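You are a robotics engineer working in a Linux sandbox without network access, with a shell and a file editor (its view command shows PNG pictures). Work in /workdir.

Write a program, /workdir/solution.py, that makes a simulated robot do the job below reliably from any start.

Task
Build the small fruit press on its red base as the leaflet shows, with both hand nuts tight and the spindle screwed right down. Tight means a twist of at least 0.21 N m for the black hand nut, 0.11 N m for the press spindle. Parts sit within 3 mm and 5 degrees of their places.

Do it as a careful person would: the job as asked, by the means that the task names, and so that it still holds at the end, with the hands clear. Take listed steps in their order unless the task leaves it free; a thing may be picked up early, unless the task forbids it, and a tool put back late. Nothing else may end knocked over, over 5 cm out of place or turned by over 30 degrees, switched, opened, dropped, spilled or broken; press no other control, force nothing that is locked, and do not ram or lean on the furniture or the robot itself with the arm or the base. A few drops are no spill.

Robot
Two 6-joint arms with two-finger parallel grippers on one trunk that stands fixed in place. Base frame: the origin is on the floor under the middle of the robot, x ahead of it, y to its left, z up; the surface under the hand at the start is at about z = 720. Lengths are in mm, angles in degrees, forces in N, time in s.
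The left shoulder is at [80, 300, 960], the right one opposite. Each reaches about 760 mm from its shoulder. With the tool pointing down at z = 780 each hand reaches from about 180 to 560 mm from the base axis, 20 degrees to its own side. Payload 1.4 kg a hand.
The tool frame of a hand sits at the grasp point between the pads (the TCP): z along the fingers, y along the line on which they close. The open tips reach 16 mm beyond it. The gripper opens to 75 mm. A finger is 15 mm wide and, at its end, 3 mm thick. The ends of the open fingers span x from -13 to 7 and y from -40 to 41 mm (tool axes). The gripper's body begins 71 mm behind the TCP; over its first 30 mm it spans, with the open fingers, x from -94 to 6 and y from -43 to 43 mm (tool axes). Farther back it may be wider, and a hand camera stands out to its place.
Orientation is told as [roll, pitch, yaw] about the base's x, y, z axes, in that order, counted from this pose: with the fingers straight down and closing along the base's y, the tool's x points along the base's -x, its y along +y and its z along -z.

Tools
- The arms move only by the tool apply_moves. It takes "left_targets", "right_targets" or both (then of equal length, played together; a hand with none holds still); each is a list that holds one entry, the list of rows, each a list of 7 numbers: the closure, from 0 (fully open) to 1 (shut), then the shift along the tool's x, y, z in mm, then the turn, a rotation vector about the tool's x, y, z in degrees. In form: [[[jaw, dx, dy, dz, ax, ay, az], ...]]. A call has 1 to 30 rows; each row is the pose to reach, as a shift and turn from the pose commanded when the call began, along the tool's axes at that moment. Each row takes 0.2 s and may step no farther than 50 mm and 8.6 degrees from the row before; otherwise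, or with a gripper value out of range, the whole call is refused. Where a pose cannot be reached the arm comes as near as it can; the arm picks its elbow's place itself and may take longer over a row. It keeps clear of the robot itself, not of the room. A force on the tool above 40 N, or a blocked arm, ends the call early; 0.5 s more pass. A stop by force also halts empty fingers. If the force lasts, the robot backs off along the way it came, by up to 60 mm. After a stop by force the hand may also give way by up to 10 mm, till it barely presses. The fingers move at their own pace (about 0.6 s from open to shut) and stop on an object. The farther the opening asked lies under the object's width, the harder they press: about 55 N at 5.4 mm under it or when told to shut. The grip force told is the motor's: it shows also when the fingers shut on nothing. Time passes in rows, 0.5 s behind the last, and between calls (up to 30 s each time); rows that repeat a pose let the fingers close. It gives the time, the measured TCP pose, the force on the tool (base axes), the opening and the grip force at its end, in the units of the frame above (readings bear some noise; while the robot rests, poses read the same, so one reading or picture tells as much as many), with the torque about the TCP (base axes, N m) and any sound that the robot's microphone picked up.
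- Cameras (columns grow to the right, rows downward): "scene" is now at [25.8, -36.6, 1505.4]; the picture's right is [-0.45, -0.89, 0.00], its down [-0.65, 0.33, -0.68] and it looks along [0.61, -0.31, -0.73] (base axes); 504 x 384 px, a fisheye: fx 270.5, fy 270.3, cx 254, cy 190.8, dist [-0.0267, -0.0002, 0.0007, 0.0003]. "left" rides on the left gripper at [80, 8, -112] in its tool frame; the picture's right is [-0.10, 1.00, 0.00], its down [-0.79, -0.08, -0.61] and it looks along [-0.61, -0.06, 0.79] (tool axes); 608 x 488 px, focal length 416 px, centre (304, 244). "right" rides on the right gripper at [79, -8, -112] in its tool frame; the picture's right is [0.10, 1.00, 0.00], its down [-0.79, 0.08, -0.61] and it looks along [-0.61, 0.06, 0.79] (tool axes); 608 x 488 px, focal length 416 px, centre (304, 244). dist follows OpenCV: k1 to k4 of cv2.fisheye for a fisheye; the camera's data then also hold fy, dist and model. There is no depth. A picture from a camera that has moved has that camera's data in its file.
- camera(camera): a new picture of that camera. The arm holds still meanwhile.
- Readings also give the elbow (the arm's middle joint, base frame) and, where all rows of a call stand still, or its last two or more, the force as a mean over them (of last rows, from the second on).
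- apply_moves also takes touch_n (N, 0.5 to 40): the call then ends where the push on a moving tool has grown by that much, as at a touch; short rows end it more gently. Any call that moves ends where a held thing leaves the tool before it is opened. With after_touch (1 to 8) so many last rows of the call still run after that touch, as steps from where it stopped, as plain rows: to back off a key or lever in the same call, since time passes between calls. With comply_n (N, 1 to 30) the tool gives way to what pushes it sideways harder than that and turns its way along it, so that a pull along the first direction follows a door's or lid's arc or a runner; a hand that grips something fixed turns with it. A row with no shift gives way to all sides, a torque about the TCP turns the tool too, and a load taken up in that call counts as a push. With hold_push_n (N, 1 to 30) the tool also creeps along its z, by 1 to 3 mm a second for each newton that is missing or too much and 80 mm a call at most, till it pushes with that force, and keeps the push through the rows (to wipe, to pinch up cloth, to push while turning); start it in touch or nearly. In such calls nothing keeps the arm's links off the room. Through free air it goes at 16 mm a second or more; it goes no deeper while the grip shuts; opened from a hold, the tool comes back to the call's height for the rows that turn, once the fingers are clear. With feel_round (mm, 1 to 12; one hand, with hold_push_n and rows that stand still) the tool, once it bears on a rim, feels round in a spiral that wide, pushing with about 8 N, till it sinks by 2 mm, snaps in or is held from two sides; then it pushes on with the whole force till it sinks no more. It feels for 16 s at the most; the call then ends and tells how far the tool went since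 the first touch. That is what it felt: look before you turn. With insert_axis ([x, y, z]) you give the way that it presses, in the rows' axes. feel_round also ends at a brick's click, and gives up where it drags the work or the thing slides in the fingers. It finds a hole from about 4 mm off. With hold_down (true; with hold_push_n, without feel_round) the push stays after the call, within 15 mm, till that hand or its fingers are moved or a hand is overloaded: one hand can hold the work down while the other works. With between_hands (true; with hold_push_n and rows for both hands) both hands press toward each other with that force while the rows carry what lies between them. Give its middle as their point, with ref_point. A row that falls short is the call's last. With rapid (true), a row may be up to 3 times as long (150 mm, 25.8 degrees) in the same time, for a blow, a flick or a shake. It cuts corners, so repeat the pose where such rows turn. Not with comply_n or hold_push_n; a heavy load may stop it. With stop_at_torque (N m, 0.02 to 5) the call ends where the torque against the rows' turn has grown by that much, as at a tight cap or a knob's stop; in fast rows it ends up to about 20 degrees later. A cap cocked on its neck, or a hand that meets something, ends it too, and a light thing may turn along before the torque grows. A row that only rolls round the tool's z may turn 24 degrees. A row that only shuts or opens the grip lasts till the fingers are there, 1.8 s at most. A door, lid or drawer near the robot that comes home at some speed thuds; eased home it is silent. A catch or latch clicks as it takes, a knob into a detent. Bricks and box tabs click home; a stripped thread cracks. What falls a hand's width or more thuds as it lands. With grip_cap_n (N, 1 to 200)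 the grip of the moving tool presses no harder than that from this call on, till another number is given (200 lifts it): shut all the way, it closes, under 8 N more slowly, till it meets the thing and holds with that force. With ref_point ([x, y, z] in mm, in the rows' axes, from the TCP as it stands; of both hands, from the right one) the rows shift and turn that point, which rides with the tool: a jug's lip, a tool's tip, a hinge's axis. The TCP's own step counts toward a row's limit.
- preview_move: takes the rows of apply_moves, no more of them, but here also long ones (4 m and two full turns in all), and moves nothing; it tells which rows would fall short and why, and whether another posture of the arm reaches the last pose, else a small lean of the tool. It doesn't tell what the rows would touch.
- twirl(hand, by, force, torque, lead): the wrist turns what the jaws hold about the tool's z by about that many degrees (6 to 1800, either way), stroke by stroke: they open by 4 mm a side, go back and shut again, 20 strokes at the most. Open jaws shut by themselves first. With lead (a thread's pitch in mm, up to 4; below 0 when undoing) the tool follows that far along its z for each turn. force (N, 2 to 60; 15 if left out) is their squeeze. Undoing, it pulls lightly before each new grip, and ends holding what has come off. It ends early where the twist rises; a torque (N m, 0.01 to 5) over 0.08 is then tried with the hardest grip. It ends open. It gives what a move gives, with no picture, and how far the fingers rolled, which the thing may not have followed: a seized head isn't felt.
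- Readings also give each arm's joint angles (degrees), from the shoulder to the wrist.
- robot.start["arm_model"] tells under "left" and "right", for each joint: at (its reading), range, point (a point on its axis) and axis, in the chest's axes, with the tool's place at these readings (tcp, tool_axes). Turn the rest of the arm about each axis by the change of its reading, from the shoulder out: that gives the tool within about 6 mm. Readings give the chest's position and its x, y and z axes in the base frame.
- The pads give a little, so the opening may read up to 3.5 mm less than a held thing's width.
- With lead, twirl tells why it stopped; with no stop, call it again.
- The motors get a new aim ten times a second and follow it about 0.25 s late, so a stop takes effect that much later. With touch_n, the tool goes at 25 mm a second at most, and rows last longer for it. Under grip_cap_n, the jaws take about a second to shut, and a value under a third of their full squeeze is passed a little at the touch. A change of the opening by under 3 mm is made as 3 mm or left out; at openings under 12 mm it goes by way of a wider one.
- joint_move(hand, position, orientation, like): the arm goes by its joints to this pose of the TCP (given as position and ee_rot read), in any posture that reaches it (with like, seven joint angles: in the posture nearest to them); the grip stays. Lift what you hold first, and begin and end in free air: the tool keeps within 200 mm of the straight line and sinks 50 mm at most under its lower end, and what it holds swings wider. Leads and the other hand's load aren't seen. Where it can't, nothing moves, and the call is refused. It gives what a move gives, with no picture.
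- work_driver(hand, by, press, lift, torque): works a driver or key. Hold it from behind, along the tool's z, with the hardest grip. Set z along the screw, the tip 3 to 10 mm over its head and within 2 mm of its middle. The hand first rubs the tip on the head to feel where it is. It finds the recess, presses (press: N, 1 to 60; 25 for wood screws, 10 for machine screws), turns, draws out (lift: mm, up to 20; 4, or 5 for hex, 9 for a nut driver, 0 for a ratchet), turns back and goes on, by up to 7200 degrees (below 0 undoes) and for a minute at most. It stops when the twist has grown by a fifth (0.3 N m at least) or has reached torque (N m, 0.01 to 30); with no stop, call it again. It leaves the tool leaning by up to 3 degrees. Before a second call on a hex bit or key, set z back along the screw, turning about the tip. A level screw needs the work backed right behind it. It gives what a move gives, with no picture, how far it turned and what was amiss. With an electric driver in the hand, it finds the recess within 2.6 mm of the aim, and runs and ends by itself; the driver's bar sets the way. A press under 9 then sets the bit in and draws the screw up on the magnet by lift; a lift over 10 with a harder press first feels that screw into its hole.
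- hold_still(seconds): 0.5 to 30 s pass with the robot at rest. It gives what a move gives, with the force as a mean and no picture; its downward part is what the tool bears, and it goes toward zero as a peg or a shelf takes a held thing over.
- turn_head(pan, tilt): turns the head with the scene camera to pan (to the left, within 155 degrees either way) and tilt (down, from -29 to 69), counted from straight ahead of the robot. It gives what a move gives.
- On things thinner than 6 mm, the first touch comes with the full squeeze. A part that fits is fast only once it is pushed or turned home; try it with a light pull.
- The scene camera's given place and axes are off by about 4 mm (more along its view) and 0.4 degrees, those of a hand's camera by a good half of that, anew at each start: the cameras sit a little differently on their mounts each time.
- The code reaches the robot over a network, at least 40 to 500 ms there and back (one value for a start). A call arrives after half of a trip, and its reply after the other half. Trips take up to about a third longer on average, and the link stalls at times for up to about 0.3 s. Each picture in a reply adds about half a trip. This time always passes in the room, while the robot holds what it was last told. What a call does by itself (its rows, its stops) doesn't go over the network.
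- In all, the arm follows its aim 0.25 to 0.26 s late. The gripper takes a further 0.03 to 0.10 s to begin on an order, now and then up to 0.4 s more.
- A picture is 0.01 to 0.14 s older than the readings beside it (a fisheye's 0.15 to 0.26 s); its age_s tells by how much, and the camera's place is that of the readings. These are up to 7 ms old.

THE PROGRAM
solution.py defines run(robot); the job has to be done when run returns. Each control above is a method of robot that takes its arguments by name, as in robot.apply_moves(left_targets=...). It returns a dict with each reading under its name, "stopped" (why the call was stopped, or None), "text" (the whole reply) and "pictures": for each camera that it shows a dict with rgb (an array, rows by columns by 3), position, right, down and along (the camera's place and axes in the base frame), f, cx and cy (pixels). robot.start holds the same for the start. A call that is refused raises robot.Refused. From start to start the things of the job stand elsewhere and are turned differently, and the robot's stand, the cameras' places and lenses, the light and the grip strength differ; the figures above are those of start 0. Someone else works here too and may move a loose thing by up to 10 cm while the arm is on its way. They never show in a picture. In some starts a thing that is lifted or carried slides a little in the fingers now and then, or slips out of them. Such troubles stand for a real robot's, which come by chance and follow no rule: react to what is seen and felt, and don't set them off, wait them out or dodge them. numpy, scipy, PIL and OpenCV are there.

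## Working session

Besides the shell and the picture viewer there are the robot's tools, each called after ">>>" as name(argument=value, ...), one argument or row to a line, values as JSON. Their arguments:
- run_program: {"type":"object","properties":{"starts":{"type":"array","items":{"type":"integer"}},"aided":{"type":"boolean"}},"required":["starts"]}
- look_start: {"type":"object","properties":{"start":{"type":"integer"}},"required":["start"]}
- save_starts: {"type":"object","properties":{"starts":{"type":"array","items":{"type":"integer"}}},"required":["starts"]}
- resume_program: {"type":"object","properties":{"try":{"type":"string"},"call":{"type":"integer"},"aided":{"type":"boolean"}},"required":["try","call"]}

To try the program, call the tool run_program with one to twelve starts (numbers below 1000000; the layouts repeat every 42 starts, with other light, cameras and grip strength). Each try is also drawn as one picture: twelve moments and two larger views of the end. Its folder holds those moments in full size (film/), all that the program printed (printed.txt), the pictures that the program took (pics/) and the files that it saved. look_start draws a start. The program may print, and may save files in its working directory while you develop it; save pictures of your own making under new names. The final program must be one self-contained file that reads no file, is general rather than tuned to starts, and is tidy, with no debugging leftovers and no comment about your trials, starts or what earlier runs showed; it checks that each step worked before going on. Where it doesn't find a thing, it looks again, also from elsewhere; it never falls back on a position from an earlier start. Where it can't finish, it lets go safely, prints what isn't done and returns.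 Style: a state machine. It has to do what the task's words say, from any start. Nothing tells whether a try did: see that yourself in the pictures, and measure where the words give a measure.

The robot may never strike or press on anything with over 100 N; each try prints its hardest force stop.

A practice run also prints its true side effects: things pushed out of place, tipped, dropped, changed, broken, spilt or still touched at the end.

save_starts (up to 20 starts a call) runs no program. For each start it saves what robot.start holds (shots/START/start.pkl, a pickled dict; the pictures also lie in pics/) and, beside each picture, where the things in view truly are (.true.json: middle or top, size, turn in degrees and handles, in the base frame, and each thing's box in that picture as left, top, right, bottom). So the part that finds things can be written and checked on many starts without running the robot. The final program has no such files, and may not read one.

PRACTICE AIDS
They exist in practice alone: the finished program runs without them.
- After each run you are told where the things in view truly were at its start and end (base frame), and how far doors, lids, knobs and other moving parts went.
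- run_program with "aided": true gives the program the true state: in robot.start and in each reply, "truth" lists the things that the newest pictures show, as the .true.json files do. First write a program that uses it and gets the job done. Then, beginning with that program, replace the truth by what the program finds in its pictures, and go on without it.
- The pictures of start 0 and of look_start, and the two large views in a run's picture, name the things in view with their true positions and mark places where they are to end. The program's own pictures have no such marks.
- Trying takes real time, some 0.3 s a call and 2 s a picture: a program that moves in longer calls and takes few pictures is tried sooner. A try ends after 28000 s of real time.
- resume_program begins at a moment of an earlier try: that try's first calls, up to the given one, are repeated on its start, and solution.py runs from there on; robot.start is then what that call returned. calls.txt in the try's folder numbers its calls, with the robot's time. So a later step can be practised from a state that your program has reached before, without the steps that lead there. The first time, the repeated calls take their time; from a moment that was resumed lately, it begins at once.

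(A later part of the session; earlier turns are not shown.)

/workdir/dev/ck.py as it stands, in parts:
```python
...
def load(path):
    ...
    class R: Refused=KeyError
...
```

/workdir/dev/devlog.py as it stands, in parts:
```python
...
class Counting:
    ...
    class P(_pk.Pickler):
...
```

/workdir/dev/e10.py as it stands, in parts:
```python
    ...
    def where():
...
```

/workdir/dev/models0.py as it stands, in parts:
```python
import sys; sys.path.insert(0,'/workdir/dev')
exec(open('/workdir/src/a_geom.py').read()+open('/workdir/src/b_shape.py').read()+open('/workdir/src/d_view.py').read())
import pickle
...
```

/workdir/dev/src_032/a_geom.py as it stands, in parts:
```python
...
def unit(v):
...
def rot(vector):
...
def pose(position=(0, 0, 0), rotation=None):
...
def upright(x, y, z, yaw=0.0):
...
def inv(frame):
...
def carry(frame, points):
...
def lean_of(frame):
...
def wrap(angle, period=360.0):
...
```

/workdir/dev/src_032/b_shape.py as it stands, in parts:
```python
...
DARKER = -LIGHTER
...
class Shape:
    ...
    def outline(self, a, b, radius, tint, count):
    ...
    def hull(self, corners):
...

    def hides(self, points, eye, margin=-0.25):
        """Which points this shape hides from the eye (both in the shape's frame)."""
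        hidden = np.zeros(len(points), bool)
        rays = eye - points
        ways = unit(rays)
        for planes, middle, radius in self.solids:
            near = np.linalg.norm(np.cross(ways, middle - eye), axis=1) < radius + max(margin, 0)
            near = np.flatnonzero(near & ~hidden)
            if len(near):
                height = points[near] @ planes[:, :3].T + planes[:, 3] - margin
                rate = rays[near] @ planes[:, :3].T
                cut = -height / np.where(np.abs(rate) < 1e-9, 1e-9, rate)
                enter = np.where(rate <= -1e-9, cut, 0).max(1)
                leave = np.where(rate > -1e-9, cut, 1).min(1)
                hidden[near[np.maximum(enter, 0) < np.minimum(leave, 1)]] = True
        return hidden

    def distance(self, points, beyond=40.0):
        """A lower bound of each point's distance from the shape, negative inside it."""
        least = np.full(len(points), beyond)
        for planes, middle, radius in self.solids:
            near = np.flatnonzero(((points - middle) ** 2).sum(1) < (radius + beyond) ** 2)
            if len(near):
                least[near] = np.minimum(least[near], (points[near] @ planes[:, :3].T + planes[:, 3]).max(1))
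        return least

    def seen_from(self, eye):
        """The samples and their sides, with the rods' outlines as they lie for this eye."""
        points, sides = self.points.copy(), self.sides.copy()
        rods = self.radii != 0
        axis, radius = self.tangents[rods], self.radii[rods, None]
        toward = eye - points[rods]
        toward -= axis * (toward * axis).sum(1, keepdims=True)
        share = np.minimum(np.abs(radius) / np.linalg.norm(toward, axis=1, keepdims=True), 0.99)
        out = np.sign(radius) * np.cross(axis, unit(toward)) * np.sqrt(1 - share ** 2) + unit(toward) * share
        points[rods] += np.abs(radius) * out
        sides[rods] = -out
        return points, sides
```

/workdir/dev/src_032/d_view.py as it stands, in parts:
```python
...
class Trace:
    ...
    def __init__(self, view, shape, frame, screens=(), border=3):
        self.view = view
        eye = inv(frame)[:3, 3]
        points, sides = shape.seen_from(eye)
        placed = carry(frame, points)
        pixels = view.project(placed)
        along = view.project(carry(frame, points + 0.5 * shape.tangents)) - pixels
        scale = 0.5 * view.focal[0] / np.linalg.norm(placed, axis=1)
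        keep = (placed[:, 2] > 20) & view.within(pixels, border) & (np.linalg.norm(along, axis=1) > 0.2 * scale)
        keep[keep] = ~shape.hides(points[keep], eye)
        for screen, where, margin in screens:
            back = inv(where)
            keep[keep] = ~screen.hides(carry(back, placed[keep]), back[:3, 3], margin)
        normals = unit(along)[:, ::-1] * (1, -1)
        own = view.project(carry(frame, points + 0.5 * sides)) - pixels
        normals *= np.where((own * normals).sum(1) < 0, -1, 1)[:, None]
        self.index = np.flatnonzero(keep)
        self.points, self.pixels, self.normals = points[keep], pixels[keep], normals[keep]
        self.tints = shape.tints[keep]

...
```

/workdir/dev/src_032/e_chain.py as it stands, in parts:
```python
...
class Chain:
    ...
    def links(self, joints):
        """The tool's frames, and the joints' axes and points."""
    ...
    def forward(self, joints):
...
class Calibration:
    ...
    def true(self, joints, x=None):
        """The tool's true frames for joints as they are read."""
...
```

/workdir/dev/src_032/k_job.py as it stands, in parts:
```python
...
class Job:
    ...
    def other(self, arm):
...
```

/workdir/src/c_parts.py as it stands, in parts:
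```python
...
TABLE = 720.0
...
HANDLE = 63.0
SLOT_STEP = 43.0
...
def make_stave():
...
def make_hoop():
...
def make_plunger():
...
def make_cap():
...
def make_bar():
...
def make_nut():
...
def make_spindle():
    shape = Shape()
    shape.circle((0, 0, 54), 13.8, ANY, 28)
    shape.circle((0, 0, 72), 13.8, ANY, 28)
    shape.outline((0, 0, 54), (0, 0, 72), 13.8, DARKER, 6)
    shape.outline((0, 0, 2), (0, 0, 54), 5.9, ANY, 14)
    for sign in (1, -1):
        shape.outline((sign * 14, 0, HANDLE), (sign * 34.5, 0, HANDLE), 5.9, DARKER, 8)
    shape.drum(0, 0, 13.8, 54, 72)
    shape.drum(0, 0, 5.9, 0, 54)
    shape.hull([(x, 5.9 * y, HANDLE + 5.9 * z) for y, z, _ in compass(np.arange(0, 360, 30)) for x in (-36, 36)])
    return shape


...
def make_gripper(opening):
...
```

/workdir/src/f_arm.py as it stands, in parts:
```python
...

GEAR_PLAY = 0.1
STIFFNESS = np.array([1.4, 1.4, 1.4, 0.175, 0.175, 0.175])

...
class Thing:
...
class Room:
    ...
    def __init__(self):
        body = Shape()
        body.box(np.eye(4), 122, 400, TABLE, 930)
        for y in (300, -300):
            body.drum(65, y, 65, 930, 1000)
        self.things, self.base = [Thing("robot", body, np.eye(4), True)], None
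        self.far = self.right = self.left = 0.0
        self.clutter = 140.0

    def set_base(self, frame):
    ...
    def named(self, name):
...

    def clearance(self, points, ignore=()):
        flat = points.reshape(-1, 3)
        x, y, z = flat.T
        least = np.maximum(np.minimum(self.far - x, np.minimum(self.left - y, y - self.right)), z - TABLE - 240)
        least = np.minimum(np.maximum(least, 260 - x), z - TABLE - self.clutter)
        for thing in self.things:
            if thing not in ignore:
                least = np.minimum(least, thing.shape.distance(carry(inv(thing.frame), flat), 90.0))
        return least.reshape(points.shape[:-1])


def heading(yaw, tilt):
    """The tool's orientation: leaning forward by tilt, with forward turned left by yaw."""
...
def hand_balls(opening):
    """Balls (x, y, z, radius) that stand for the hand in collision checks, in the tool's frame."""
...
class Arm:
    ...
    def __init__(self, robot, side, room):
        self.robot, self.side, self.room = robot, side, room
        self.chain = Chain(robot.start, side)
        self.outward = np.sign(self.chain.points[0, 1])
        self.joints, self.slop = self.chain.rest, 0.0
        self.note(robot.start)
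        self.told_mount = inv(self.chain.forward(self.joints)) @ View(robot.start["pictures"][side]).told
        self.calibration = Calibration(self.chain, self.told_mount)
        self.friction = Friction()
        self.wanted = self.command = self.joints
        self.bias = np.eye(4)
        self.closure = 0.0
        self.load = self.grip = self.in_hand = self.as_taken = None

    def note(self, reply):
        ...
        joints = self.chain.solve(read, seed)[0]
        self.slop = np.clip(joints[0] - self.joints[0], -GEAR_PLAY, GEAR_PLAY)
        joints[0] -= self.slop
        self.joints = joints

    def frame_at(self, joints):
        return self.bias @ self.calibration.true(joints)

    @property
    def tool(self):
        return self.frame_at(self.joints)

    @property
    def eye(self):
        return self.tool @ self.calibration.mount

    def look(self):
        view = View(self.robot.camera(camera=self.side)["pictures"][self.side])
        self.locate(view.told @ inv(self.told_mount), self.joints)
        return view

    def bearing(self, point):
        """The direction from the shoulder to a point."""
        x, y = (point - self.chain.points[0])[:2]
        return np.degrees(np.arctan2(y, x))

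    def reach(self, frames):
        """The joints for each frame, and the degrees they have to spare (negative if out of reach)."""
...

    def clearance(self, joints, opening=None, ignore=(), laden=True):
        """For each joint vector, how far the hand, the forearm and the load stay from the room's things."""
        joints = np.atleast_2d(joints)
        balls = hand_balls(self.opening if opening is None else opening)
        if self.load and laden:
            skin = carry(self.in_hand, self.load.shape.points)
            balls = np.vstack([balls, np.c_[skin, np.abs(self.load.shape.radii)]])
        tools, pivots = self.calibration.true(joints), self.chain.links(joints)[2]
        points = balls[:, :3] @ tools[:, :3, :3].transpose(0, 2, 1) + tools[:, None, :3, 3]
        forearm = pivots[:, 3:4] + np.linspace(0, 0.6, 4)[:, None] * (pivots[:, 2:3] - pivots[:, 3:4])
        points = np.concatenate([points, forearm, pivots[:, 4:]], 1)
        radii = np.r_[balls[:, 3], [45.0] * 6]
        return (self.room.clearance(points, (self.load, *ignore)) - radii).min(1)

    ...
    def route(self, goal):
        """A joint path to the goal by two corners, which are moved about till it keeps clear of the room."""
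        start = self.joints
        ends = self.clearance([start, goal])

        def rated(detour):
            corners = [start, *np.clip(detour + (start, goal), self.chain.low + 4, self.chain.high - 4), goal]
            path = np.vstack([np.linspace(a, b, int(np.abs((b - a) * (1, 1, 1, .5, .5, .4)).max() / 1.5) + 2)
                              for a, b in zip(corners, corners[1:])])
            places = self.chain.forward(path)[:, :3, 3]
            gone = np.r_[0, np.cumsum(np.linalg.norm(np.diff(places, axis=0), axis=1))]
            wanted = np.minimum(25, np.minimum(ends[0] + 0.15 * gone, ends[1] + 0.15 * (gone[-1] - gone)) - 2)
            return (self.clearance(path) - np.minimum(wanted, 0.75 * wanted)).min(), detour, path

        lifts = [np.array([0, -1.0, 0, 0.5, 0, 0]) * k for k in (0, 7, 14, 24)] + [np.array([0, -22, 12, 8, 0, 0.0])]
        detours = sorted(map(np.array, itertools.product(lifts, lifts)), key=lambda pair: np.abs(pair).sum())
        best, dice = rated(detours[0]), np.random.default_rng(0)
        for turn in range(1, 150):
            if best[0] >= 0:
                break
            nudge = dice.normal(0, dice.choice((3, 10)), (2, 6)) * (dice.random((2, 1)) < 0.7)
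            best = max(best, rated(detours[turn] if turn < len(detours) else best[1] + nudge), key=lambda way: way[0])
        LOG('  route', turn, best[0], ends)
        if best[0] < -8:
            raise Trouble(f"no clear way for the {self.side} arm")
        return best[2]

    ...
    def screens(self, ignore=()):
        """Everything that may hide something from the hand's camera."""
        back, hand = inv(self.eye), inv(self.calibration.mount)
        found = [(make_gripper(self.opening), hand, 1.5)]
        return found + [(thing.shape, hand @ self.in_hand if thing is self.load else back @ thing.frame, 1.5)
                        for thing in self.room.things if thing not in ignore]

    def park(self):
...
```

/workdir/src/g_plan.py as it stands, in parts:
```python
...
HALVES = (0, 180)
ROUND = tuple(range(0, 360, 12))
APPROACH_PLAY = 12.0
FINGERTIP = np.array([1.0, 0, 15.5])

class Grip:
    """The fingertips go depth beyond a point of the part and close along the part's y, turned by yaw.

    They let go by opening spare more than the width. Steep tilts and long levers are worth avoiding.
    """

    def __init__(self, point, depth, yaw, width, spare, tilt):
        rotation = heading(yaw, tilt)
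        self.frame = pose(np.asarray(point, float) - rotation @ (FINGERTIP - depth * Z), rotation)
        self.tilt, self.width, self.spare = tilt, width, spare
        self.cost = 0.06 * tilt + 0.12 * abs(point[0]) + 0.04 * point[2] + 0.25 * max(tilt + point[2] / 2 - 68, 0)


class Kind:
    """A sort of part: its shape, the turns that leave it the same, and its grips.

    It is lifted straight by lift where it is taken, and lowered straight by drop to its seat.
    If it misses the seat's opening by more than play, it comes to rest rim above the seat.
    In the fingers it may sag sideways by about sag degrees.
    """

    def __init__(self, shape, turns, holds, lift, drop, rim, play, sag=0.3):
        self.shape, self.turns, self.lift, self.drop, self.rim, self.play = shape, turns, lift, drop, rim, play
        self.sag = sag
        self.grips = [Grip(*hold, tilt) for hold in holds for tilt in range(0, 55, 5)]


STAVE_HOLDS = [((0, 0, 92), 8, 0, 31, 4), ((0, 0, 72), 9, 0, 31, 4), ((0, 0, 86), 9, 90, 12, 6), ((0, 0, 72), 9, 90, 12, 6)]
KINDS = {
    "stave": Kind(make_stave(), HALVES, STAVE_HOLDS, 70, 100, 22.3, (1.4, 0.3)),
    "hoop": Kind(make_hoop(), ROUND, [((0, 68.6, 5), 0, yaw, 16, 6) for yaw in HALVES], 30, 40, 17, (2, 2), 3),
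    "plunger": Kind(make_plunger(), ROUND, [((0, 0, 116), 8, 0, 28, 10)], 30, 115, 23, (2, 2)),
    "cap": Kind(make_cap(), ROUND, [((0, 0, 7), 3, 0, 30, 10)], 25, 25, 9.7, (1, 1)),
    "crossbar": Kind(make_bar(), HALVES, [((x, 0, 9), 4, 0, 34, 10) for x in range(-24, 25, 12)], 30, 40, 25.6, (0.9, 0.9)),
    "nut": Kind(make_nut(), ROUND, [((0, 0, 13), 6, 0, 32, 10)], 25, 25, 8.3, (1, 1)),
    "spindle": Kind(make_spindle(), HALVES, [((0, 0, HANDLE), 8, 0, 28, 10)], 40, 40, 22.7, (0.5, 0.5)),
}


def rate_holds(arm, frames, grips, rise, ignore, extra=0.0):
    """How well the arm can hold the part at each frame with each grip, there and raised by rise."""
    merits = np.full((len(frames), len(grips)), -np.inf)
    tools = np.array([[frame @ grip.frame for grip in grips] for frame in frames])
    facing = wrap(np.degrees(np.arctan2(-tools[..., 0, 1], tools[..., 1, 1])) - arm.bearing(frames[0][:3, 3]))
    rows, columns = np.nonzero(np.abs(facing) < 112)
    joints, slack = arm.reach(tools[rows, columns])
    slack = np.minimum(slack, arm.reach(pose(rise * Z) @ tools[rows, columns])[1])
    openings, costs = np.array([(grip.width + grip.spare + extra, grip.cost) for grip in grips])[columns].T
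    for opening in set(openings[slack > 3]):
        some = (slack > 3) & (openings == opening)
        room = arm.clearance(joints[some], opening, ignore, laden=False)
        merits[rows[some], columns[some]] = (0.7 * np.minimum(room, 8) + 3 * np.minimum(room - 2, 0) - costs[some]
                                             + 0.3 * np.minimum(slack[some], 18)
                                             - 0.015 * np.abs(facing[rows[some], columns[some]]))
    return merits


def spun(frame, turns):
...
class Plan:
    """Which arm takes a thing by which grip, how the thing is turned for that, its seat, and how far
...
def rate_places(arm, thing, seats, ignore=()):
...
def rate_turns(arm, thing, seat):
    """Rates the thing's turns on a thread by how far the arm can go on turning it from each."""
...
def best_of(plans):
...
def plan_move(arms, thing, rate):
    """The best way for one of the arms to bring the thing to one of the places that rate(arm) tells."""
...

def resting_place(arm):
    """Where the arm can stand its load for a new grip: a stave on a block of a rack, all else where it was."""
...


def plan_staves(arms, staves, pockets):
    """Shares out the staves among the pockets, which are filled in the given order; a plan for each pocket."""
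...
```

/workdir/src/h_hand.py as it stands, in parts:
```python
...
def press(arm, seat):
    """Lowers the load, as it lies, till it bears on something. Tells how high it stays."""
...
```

```bash
cd /workdir && python3 - <<'E'
def sub(f,a,b):
    s=open(f).read(); assert s.count(a)==1,(f,a,s.count(a)); open(f,'w').write(s.replace(a,b))
def cut(f,a,b,new):
    s=open(f).read(); i=s.index(a); j=s.index(b,i) if b else len(s); open(f,'w').write(s[:i]+new+s[j:])
# ---- shapes
cut('src/b_shape.py','    def hides(','    def distance(','''    def capsule(self, a, b, radius):
        ball = radius * unit(np.array([way for way in itertools.product((-1.0, 0, 1), repeat=3) if any(way)]))
        self.hull(np.vstack([a + ball, b + ball]))

    def cover(self, points, eye, margin=-0.25):
        """How far along the way from each point to the eye this shape's surface lies; 0 if the way is free."""
        shares = np.zeros(len(points))
        rays = eye - points
        ways = unit(rays)
        for planes, middle, radius in self.solids:
            near = np.flatnonzero(np.linalg.norm(np.cross(ways, middle - eye), axis=1) < radius + max(margin, 0))
            if len(near):
                height = points[near] @ planes[:, :3].T + planes[:, 3] - margin
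                rate = rays[near] @ planes[:, :3].T
                cut = -height / np.where(np.abs(rate) < 1e-9, 1e-9, rate)
                enter = np.where(rate <= -1e-9, cut, 0).max(1)
                leave = np.minimum(np.where(rate > -1e-9, cut, 1).min(1), 1)
                shares[near] = np.maximum(shares[near], leave * (np.maximum(enter, 0) < leave))
        return shares

''')
sub('src/b_shape.py','''    def seen_from(self, eye):''','''    @property
    def middle(self):
        return (self.points.min(0) + self.points.max(0)) / 2

    def seen_from(self, eye):''')
sub('src/d_view.py',"keep[keep] = ~shape.hides(points[keep], eye)","keep[keep] = shape.cover(points[keep], eye) == 0")
sub('src/d_view.py',"keep[keep] = ~screen.hides(carry(back, placed[keep]), back[:3, 3], margin)","keep[keep] = screen.cover(carry(back, placed[keep]), back[:3, 3], margin) == 0")
sub('src/d_view.py',"        self.index = np.flatnonzero(keep)\n","")
sub('src/c_parts.py','''        shape.outline((sign * 14, 0, HANDLE), (sign * 34.5, 0, HANDLE), 5.9, DARKER, 8)
''','''        shape.outline((sign * 14, 0, HANDLE), (sign * 34.5, 0, HANDLE), 5.9, DARKER, 8)
''')
s=open('src/c_parts.py').read().rstrip('\n')+'''


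def make_hand(opening):
    """The gripper with its wrist and its camera."""
    shape = make_gripper(opening)
    shape.capsule((-44, 0, -115), (-44, 0, -170), 42)
    shape.capsule((0, 0, -130), (84, 0, -118), 20)
    return shape


'''
open('src/c_parts.py','w').write(s)
# ---- arm
sub('src/f_arm.py','''        self.clutter = 140.0
''','''        self.clutter = CLUTTER
        self.flat_places = []
''')
sub('src/f_arm.py','''GEAR_PLAY = 0.1
''','''CLUTTER = 140.0
GEAR_PLAY = 0.1
''')
sub('src/f_arm.py','''    def clearance(self, points, ignore=()):
''','''    def clearance(self, points, ignore=(), others=()):
''')
sub('src/f_arm.py','''        for thing in self.things:
            if thing not in ignore:''','''        for thing in (*self.things, *others):
            if thing not in ignore:''')
sub('src/f_arm.py','''        self.load = self.grip = self.in_hand = self.as_taken = None
''','''        self.partner = self.load = self.grip = self.in_hand = self.as_taken = None
''')
sub('src/f_arm.py','''        x, y = (point - self.chain.points[0])[:2]
        return np.degrees(np.arctan2(y, x))
''','''        way = point - self.chain.points[0]
        return np.degrees(np.arctan2(way[..., 1], way[..., 0]))
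''')
sub('src/f_arm.py','''    def clearance(self, joints, opening=None, ignore=(), laden=True):
''','''    def body(self, joints, opening):
        """The hand and the forearm as a thing that the other arm has to keep clear of."""
        tools, _, pivots = self.chain.links(joints)
        shape, pivots = make_hand(opening), carry(inv(tools[0]), pivots[0, 2:])
        for a, b in zip(pivots, pivots[1:]):
            shape.capsule(a, b, 50)
        return Thing("arm", shape, self.calibration.true(joints))

    def clearance(self, joints, opening=None, ignore=(), laden=True, others=()):
''')
sub('src/f_arm.py',"(self.load, *ignore)) - radii","(self.load, *ignore), others) - radii")
sub('src/f_arm.py','''        start = self.joints
        ends = self.clearance([start, goal])
''','''        start, others = self.joints, [self.partner.body(self.partner.joints, self.partner.opening)]
        ends = self.clearance([start, goal], others=others)
''')
sub('src/f_arm.py',"return (self.clearance(path) - np.minimum","return (self.clearance(path, others=others) - np.minimum")
sub('src/f_arm.py','''        found = [(make_gripper(self.opening), hand, 1.5)]
''','''        found = [(make_gripper(self.opening), hand, 1.5)]
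        if self.partner.load:
            found.append((make_hand(self.partner.opening), back @ self.partner.tool, 1.5))
''')
# ---- planning
cut('src/g_plan.py','class Grip:','def rate_holds(','''class Grip:
    """The fingertips go depth beyond a point of the part and close along the part's y, turned by yaw.

    They let go by opening spare more than the width. Steep tilts and long levers are worth avoiding.
    """

    def __init__(self, point, depth, yaw, width, spare, tilt, roll=0):
        rotation = rot(roll * X) @ heading(yaw, tilt)
        self.frame = pose(np.asarray(point, float) - rotation @ (FINGERTIP - depth * Z), rotation)
        self.tilt, self.width, self.spare = tilt, width, spare
        self.cost = 0.06 * tilt + 0.12 * abs(point[0]) + 0.04 * point[2] + 0.25 * max(tilt + point[2] / 2 - 68, 0)


class Kind:
    """A sort of part: its shape, the turns that leave it the same, and its grips.

    It is lifted straight by lift where it is taken, and lowered straight by drop to its seat.
    If it misses the seat's opening by more than play, it comes to rest rim above the seat.
    In the fingers it may sag sideways by about sag degrees.
    Pinches are grips from any side, by which one hand takes it only to pass it to the other.
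    """

    def __init__(self, shape, turns, holds, pinches, lift, drop, rim, play, sag=0.3):
        self.shape, self.turns, self.lift, self.drop, self.rim, self.play = shape, turns, lift, drop, rim, play
        self.sag, self.pinches = sag, []
        self.grips = [Grip(*hold, tilt) for hold in holds for tilt in range(0, 55, 5)]
        for (point, depth, yaw, width, roll), tilt in itertools.product(pinches, range(0, 360, 15)):
            grip, balls = Grip(point, depth, yaw, width, 8, tilt, roll), hand_balls(width + 4)
            grip.cost = 0.05 * np.linalg.norm(point - shape.middle) - 0.3 * depth
            if (shape.distance(carry(grip.frame, balls[:, :3])) > balls[:, 3] - 3).all():
                self.pinches.append(grip)


STAVE_HOLDS = [((0, 0, 92), 8, 0, 31, 4), ((0, 0, 72), 9, 0, 31, 4), ((0, 0, 86), 9, 90, 12, 6), ((0, 0, 72), 9, 90, 12, 6)]
STAVE_PINCHES = [((0, 0, z), depth, yaw, width, 0) for z in range(15, 80, 15)
                 for depth, yaw, width in ((2, 0, 31), (7, 0, 31), (7, 90, 12))]
BAR_HOLDS = [((x, 0, 9), 4, 0, 34, 10) for x in range(-24, 25, 12)]
BAR_PINCHES = [((x, 0, 9), 4, 0, width, roll) for x in (-85, -50, 50, 85) for width, roll in ((34, 0), (18, 90), (18, -90))]
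SPINDLE_PINCHES = [((0, 0, z), 4, yaw, 12, 0) for z in (15, 28, 40) for yaw in range(0, 180, 15)]
KINDS = {
    "stave": Kind(make_stave(), HALVES, STAVE_HOLDS, STAVE_PINCHES, 70, 100, 22.3, (1.4, 0.3)),
    "hoop": Kind(make_hoop(), ROUND, [((0, 68.6, 5), 0, yaw, 16, 6) for yaw in HALVES],
                 [((0, 68.6, z), 0, yaw, 16, 0) for z in (5, 17.5) for yaw in HALVES], 30, 40, 17, (2, 2), 3),
    "plunger": Kind(make_plunger(), ROUND, [((0, 0, 116), 8, 0, 28, 10)],
                    [((0, 0, z), 8, 0, 28, 0) for z in (45, 65, 85)], 30, 115, 23, (2, 2)),
    "cap": Kind(make_cap(), ROUND, [((0, 0, 7), 3, 0, 30, 10)],
                [((0, 0, 7), depth, 0, 30, 0) for depth in (0, 3)], 25, 25, 9.7, (1, 1)),
    "crossbar": Kind(make_bar(), HALVES, BAR_HOLDS, BAR_PINCHES, 30, 40, 25.6, (0.9, 0.9)),
    "nut": Kind(make_nut(), ROUND, [((0, 0, 13), 6, 0, 32, 10)],
                [((0, 0, 13), depth, 0, 32, 0) for depth in (0, 3)], 25, 25, 8.3, (1, 1)),
    "spindle": Kind(make_spindle(), HALVES, [((0, 0, HANDLE), 8, 0, 28, 10)], SPINDLE_PINCHES, 40, 40, 22.7, (0.5, 0.5)),
}


''')
sub('src/g_plan.py','''    facing = wrap(np.degrees(np.arctan2(-tools[..., 0, 1], tools[..., 1, 1])) - arm.bearing(frames[0][:3, 3]))
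    rows, columns = np.nonzero(np.abs(facing) < 112)
''','''    facing = wrap(np.degrees(np.arctan2(-tools[..., 0, 1], tools[..., 1, 1])) - arm.bearing(tools[..., :3, 3]))
    rows, columns = np.nonzero((np.abs(facing) < 112) & (tools[..., 2, 2] < -0.3))
    if not len(rows):
        return merits
''')
cut('src/g_plan.py','def resting_place(','def plan_staves(','''def hand_gaps(kind, held, width):
    """How far a second hand, at each turn and grip, stays from the hand in which the part lies as held tells."""
    first, turns = make_hand(width), np.array(spun(held, kind.turns))
    first.solids += make_gripper(width + 8).solids
    gaps = []
    for grip in kind.grips:
        wide = hand_balls(grip.width + grip.spare + APPROACH_PLAY)
        balls = np.vstack([hand_balls(grip.width), wide, wide - (0, 0, 50, 0)])
        points = np.array([carry(turn @ grip.frame, balls[:, :3]) for turn in turns])
        gaps.append((first.distance(points.reshape(-1, 3), 70.0).reshape(len(turns), -1) - balls[:, 3]).min(1))
    return np.transpose(gaps)


def meeting_poses(arm, dice):
    """Joint vectors that bring the hand, turned in all sorts of ways, between the arms and well over the press."""
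    joints = dice.uniform(np.maximum(arm.chain.low, -100), arm.chain.high, (150000, 6))
    joints = joints[(arm.chain.slack(joints) > 12) & (np.abs(joints[:, 0] - 35 * arm.outward) < 45)]
    places = arm.chain.forward(joints)[:, :3, 3]
    joints = joints[(np.abs(places - (370, 0, TABLE + 290)) < (90, 110, 60)).all(1)]
    return joints[arm.clearance(joints, laden=False) > 50]


def plan_meeting(giver, poses, thing, held, width, seats, places, sweeps):
    """Where the giver shows a thing that lies in its hand as held tells, and the other arm's plan from there."""
    taker, kind = giver.partner, KINDS[thing.name]
    gaps = hand_gaps(kind, held, width)
    worth = places.max(0) + 0.6 * np.minimum(gaps, 10) + 5 * np.minimum(gaps - 2, 0)
    turns, grips = np.unravel_index(np.argsort(-worth, axis=None)[:16], worth.shape)
    offers = np.array([held @ upright(0, 0, 0, kind.turns[t]) @ kind.grips[g].frame for t, g in zip(turns, grips)])
    tools = giver.calibration.true(poses)[:, None] @ offers
    rows, columns = np.nonzero((tools[..., :3, 2] @ unit(X - taker.outward * Y - Z)) > 0.3)
    plan, shown = Plan(-np.inf, taker, thing, None, 0, None, 0), None
    if len(rows):
        joints, slack = taker.reach(tools[rows, columns])
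        slack = np.minimum(slack, taker.reach(tools[rows, columns] @ pose(-70 * Z))[1])
        merits = worth[turns, grips][columns] + 0.4 * np.minimum(slack, 15) + 3 * np.minimum(slack - 4, 0)
        merits -= 2 * (tools[rows, columns, 2, 2] + (giver.calibration.true(poses)[rows, 2, 2]))
        for best in np.argsort(-merits)[:12]:
            turn, grip = turns[columns[best]], grips[columns[best]]
            others = [giver.body(poses[rows[best]], width)]
            if taker.clearance(joints[best], kind.grips[grip].width + 8, [thing], others=others)[0] > 0:
                seat = places[:, grip].argmax()
                plan = Plan(merits[best] - 12, taker, thing, kind.grips[grip], kind.turns[turn], seats[seat], sweeps[seat, grip])
                shown = giver.calibration.true(poses[rows[best]])
                break
    return shown, plan


def plan_relay(giver, thing, rate, dice):
    """The best way for the giver to take the thing so that the other arm can take it over; it has no seat."""
    kind = KINDS[thing.name]
    picks = rate_holds(giver, spun(thing.frame, kind.turns), kind.pinches, kind.lift, [thing], APPROACH_PLAY)
    plans = [Plan(-np.inf, giver, thing, None, 0, None, 0)]
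    if picks.max() > -30:
        poses, places = meeting_poses(giver, dice), rate(giver.partner)
        for index in np.argsort(-picks.max(0))[:24]:
            grip, merit = kind.pinches[index], picks[:, index].max()
            if merit + 8 > best_of(plans).merit:
                merit += plan_meeting(giver, poses, thing, inv(grip.frame), grip.width, *places)[1].merit
                plans.append(Plan(merit, giver, thing, grip, kind.turns[picks[:, index].argmax()], None, 0))
    return best_of(plans)


def resting_place(arm):
    """Where the arm can stand its load for a new grip: a stave on a block of a rack, the spindle in its holder,
    all else where a part has stood."""
    thing, room = arm.load, arm.room
    spots = {"stave": [rack.frame @ pose((SLOT_STEP * block + shift, 0, 26)) for rack in room.named("rack")
                       for block in (-1.5, -0.5, 0.5, 1.5) for shift in (0, -4, 4)],
             "spindle": [holder.frame for holder in room.named("holder")]}.get(thing.name, room.flat_places)
    places = [place for spot in spots for place in spun(spot, range(0, 360, 30))]
    joints, slack = arm.reach(np.array(places) @ inv(arm.in_hand))
    skin = np.array([carry(place, thing.shape.points + 14 * Z) for place in places])
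    merits = (np.minimum(slack, 12) + np.minimum(arm.clearance(joints, arm.opening + 18, laden=False), 12)
              + 2 * np.minimum(room.clearance(skin, [thing, *room.named("holder")]).min(1), 12))
    return places[merits.argmax()]


''')
E
cd dev; cat > z3.py <<'E'
from ck import *
import time
job=load('/workdir/runs/032_start19/cal.pkl'); L,R=job.arms; L.partner=R; R.partner=L
dice=np.random.default_rng(0)
for n,k in KINDS.items(): print(n,len(k.pinches),end='; ')
for a in job.arms:
    t=time.time(); P=meeting_poses(a,dice); print(len(P),time.time()-t, np.percentile(P,[0,50,100],axis=0))
E
python3 z3.py
```

```text
stave 347; hoop 78; plunger 36; cap 48; crossbar 204; nut 48; spindle 584; Traceback (most recent call last):
  File "/workdir/dev/z3.py", line 7, in <module>
    t=time.time(); P=meeting_poses(a,dice); print(len(P),time.time()-t, np.percentile(P,[0,50,100],axis=0))
                                                                        ~~~~~~~~~~~~~^^^^^^^^^^^^^^^^^^^^^
    return _quantile_unchecked(
        a, q, axis, out, overwrite_input, method, keepdims, weights)
    return _ureduce(a,
                    func=_quantile_ureduce_func,
    ...<5 lines>...
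                    overwrite_input=overwrite_input,
                    method=method)
    r = func(a, **kwargs)
    result = _quantile(arr,
                       quantiles=q,
    ...<2 lines>...
                       out=out,
                       weights=wgt)
    slices_having_nans = np.isnan(arr[-1, ...])
                                  ~~~^^^^^^^^^
IndexError: index -1 is out of bounds for axis 0 with size 0
```

```bash
cd /workdir && sed -i 's/laden=False) > 50\]/laden=False) > 35]/' src/g_plan.py && cd dev && cat >> z3.py <<'E'
def lying(name,x,y,yaw,pitch=90,spin=0):
    sh=KINDS[name].shape; Rm=rot(Z*yaw)@rot(Y*pitch)@rot(Z*spin); P=(sh.points@Rm.T); low=(P[:,2]-np.abs(sh.radii)*np.sin(np.radians(pitch))).min(); m=Rm@sh.middle
    return pose((x-m[0],y-m[1],720-low),Rm)
job.room.things[:]=[t for t in job.room.things if t.built]
steps={s.name:s for s in job.steps[::-1]}; steps['stave']=job.steps[2]
for name,pitch,spin in (('stave',90,0),('spindle',82,90),('plunger',108,0),('nut',180,0),('cap',180,0),('nut',85,0),('crossbar',90,90),('hoop',180,0)):
  step=steps[name]
  for (x,y) in ((380,160),(420,-300)):
    out=[]
    for yaw in (0,90,180,270):
        th=Thing(name,KINDS[name].shape,lying(name,x,y,yaw,pitch,spin) if name!='crossbar' else pose((x,y,737),rot(Z*(yaw+20))@rot(X*90))); job.room.things.append(th)
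        rate=lambda arm: rate_places(arm,th,spun(step.seat,step.turns)) if step.turns else rate_turns(arm,th,step.seat)
        t=time.time(); d=plan_move(job.arms,th,rate); p=best_of(plan_relay(a,th,rate,dice) for a in job.arms)
        s='%.0f|%.0f'%(max(d.merit,-999),max(p.merit,-999))
        if p.grip:
            shown,q=plan_meeting(p.arm,meeting_poses(p.arm,dice),th,inv(p.grip.frame),p.grip.width,*rate(p.arm.partner))
            s+=' %s t%d z%d -> %.0f'%(p.arm.side[0],p.grip.tilt,carry(p.grip.frame,FINGERTIP)[2],q.merit)
            if q.grip: s+=' w%d t%d lean %d/%d'%(q.grip.width,q.grip.tilt,180-lean_of(shown),180-lean_of(shown@inv(p.grip.frame)@upright(0,0,0,q.turn)@q.grip.frame))
        out.append(s+' %ds'%(time.time()-t)); job.room.things.pop()
    print(name,pitch,(x,y),' ; '.join(out),flush=True)
E
timeout 570 python3 z3.py
```

```text
stave 347; hoop 78; plunger 36; cap 48; crossbar 204; nut 48; spindle 584; 171 0.29091548919677734 [[  4.25 -25.76  44.12 -68.66  18.47 -98.56]
 [ 43.03  11.54 108.35  16.94  90.58   1.51]
 [ 78.3   50.89 141.72  71.87 161.89 101.63]]
2 0.07036828994750977 [[  7.21  26.3   78.76  62.19  19.87  74.79]
 [  8.56  26.87  93.27  65.64  36.66  83.74]
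 [  9.91  27.45 107.78  69.09  53.45  92.68]]
stave 90 (380, 160) -999|12 l t90 z30 -> 4 w12 t45 lean 47/49 11s ; -170|12 l t270 z45 -> 5 w12 t45 lean 37/53 8s ; -999|12 l t270 z45 -> 5 w12 t45 lean 47/44 7s ; -160|11 l t90 z30 -> 4 w12 t45 lean 44/49 10s
stave 90 (420, -300) -999|-999 3s ; -71|11 r t270 z45 -> -2 w12 t45 lean 64/102 4s ; -999|11 r t270 z45 -> -351 w12 t45 lean 69/29 3s ; -172|8 r t285 z44 -> -351 w12 t45 lean 72/24 4s
spindle 82 (380, 160) -999|16 l t105 z29 -> 7 w28 t35 lean 59/42 4s ; -999|19 l t270 z40 -> 9 w28 t35 lean 36/66 2s ; -999|19 l t270 z40 -> 9 w28 t35 lean 51/56 3s ; -999|17 l t120 z30 -> 10 w28 t35 lean 64/49 6s
spindle 82 (420, -300) -999|-7 l t135 z42 -> 6 w28 t35 lean 76/64 2s ; -999|-999 1s ; -999|11 r t270 z40 -> -351 w28 t45 lean 63/47 3s ; -999|10 r t285 z26 -> 4 w28 t45 lean 51/74 2s
plunger 108 (380, 160) -999|17 l t105 z67 -> 4 w28 t25 lean 47/41 6s ; -289|16 l t285 z62 -> 4 w28 t25 lean 39/42 9s ; -999|17 l t285 z62 -> 4 w28 t25 lean 51/36 5s ; -999|16 l t90 z65 -> 4 w28 t25 lean 34/46 8s
plunger 108 (420, -300) -999|15 l t120 z69 -> 3 w28 t25 lean 61/42 4s ; -156|13 l t300 z61 -> 2 w28 t30 lean 57/32 8s ; -999|16 l t285 z62 -> 4 w28 t25 lean 39/41 4s ; -362|12 r t285 z62 -> 0 w28 t35 lean 66/45 4s
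nut 180 (380, 160) -999|17 l t180 z13 -> 8 w32 t45 lean 75/68 2s ; -999|18 l t180 z13 -> 8 w32 t45 lean 90/60 2s ; -999|18 l t180 z13 -> 7 w32 t45 lean 93/68 2s ; -999|18 l t180 z13 -> 8 w32 t45 lean 91/58 2s
nut 180 (420, -300) -999|-11 r t225 z13 -> -345 w32 t50 lean 90/57 3s ; -999|14 r t165 z13 -> -11 w32 t50 lean 70/57 2s ; -999|-334 r t180 z13 -> -inf 4s ; -999|16 r t165 z13 -> -347 w32 t40 lean 70/84 2s
cap 180 (380, 160) -999|18 l t180 z7 -> 7 w30 t30 lean 86/70 3s ; -999|18 l t180 z7 -> 8 w30 t15 lean 95/82 3s ; -999|18 l t180 z7 -> 8 w30 t25 lean 91/76 3s ; -999|18 l t180 z7 -> 7 w30 t30 lean 90/68 2s
cap 180 (420, -300) -999|14 r t225 z7 -> 3 w30 t30 lean 70/99 3s ; -999|17 r t180 z7 -> -inf 1s ; -999|14 r t165 z7 -> 3 w30 t45 lean 75/59 3s ; -999|15 r t225 z7 -> -346 w30 t30 lean 58/85 2s
nut 85 (380, 160) -999|12 l t135 z13 -> 6 w32 t45 lean 65/51 10s ; 6|17 l t270 z13 -> 6 w32 t45 lean 64/38 8s ; -999|18 l t270 z13 -> 6 w32 t45 lean 67/20 11s ; 15|17 l t135 z15 -> 6 w32 t45 lean 58/58 9s
nut 85 (420, -300) -999|-8 l t135 z13 -> 6 w32 t45 lean 64/52 4s ; 4|18 r t255 z13 -> 9 w32 t40 lean 55/74 6s ; -118|-31 l t285 z13 -> 1 w32 t35 lean 44/48 9s ; -32|-4 l t135 z13 -> 6 w32 t45 lean 54/63 8s
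crossbar 90 (380, 160) -999|19 l t180 z9 -> 10 w34 t35 lean 47/44 1s ; -999|17 l t0 z8 -> 8 w34 t45 lean 45/51 6s ; -999|19 l t0 z8 -> 10 w34 t35 lean 41/48 2s ; -999|20 l t195 z9 -> 11 w34 t35 lean 43/37 2s
crossbar 90 (420, -300) -999|-999 4s ; -999|19 l t45 z9 -> 10 w34 t35 lean 72/30 1s ; -999|19 r t0 z8 -> -22 w34 t50 lean 56/35 0s ; -999|20 l t45 z9 -> 11 w34 t35 lean 27/40 5s
hoop 180 (380, 160) -999|18 l t165 z5 -> 11 w16 t15 lean 82/68 2s ; -999|16 r t225 z5 -> -15 w16 t20 lean 59/100 3s ; -999|18 l t165 z5 -> 11 w16 t15 lean 87/66 2s ; -999|16 r t210 z5 -> 10 w16 t20 lean 68/77 2s
hoop 180 (420, -300) -999|17 r t225 z5 -> 11 w16 t20 lean 73/57 3s ; -999|15 l t225 z5 -> 9 w16 t15 lean 54/86 8s ; -999|17 r t225 z5 -> 10 w16 t20 lean 69/85 4s ; -999|17 r t195 z5 -> -10 w16 t20 lean 67/101 2s
```

```bash
cd /workdir && python3 - <<'E'
def sub(f,a,b):
    s=open(f).read(); assert s.count(a)==1,(f,a,s.count(a)); open(f,'w').write(s.replace(a,b))
def cut(f,a,b,new):
    s=open(f).read(); i=s.index(a); j=s.index(b,i) if b else len(s); open(f,'w').write(s[:i]+new+s[j:])
cut('src/g_plan.py','def meeting_poses(','def plan_meeting(','''def points_inward(arm, tools):
    return tools[..., :3, 2] @ unit(X - arm.outward * Y - Z) > 0.3


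def meeting_poses(arm, dice):
    """Joint vectors that bring the hand, turned in all sorts of ways, between the arms and well over the press."""
    tools = np.tile(np.eye(4), (3000, 1, 1))
    tools[:, :3, :3] = Rotation.from_quat(dice.normal(size=(len(tools), 4))).as_matrix()
    tools[:, :3, 3] = (380, 0, TABLE + 290) + dice.uniform(-1, 1, (len(tools), 3)) * (70, 90, 40)
    joints, slack = arm.reach(tools[points_inward(arm, tools)])
    return joints[(slack > 12) & (arm.clearance(joints, laden=False) > 35)]


''')
sub('src/g_plan.py',"np.nonzero((tools[..., :3, 2] @ unit(X - taker.outward * Y - Z)) > 0.3)","np.nonzero(points_inward(taker, tools))")
E
cd dev; sed -i 's/((380,160),(420,-300))/((420,-300),)/' z3.py; timeout 570 python3 z3.py
```

```text
stave 347; hoop 78; plunger 36; cap 48; crossbar 204; nut 48; spindle 584; 254 1.0774085521697998 [[   9.14  -21.15   44.27  -71.46   19.25 -101.64]
 [  43.13   11.01  110.07   20.1    88.69    1.66]
 [  74.86   46.89  141.97   70.92  161.54  100.25]]
236 1.0211608409881592 [[  12.12  -22.28   37.1   -68.52   18.55 -101.68]
 [  45.8    11.6   104.45   22.87   95.35    2.88]
 [  74.54   47.61  142.     71.61  161.81  100.62]]
stave 90 (420, -300) -999|12 r t90 z30 -> 4 w12 t45 lean 33/60 8s ; -71|11 r t270 z45 -> 4 w12 t45 lean 60/36 11s ; -999|13 r t270 z45 -> 4 w12 t45 lean 64/47 5s ; -172|11 r t270 z45 -> 4 w12 t45 lean 45/46 12s
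spindle 82 (420, -300) -999|12 r t105 z16 -> 5 w28 t45 lean 36/65 9s ; -999|14 r t285 z26 -> 6 w28 t45 lean 26/54 12s ; -999|15 r t285 z26 -> 5 w28 t45 lean 53/46 8s ; -999|14 r t285 z26 -> 6 w28 t45 lean 23/59 12s
plunger 108 (420, -300) -999|15 l t120 z69 -> 4 w28 t25 lean 51/49 9s ; -156|14 l t300 z61 -> 2 w28 t30 lean 48/41 15s ; -999|17 l t285 z62 -> 4 w28 t25 lean 31/49 8s ; -362|13 r t105 z67 -> 1 w28 t35 lean 35/43 14s
nut 180 (420, -300) -999|21 r t180 z13 -> 10 w32 t40 lean 87/57 3s ; -999|19 r t180 z13 -> 10 w32 t40 lean 89/57 2s ; -999|20 r t180 z13 -> 10 w32 t45 lean 89/56 3s ; -999|20 r t180 z13 -> 10 w32 t40 lean 82/67 2s
cap 180 (420, -300) -999|17 r t180 z7 -> 7 w30 t30 lean 95/61 3s ; -999|17 r t180 z7 -> 7 w30 t30 lean 97/62 3s ; -999|18 r t180 z7 -> 6 w30 t50 lean 67/62 2s ; -999|18 r t180 z7 -> 7 w30 t50 lean 76/56 2s
nut 85 (420, -300) -999|12 r t120 z14 -> 2 w32 t20 lean 65/54 9s ; 4|19 r t255 z13 -> 9 w32 t40 lean 57/63 8s ; -118|20 r t270 z13 -> 8 w32 t45 lean 47/66 8s ; -32|19 r t270 z13 -> 9 w32 t45 lean 41/50 5s
crossbar 90 (420, -300) -999|19 r t180 z9 -> 9 w34 t45 lean 42/71 1s ; -999|20 l t45 z9 -> 10 w34 t40 lean 29/64 3s ; -999|19 r t0 z8 -> 10 w34 t45 lean 52/37 2s ; -999|20 l t45 z9 -> 11 w34 t35 lean 49/35 3s
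hoop 180 (420, -300) -999|17 r t165 z5 -> 9 w16 t20 lean 87/78 5s ; -999|16 r t165 z5 -> 10 w16 t20 lean 87/64 4s ; -999|17 r t165 z5 -> 10 w16 t20 lean 88/64 4s ; -999|17 r t165 z5 -> 10 w16 t20 lean 83/73 4s
```

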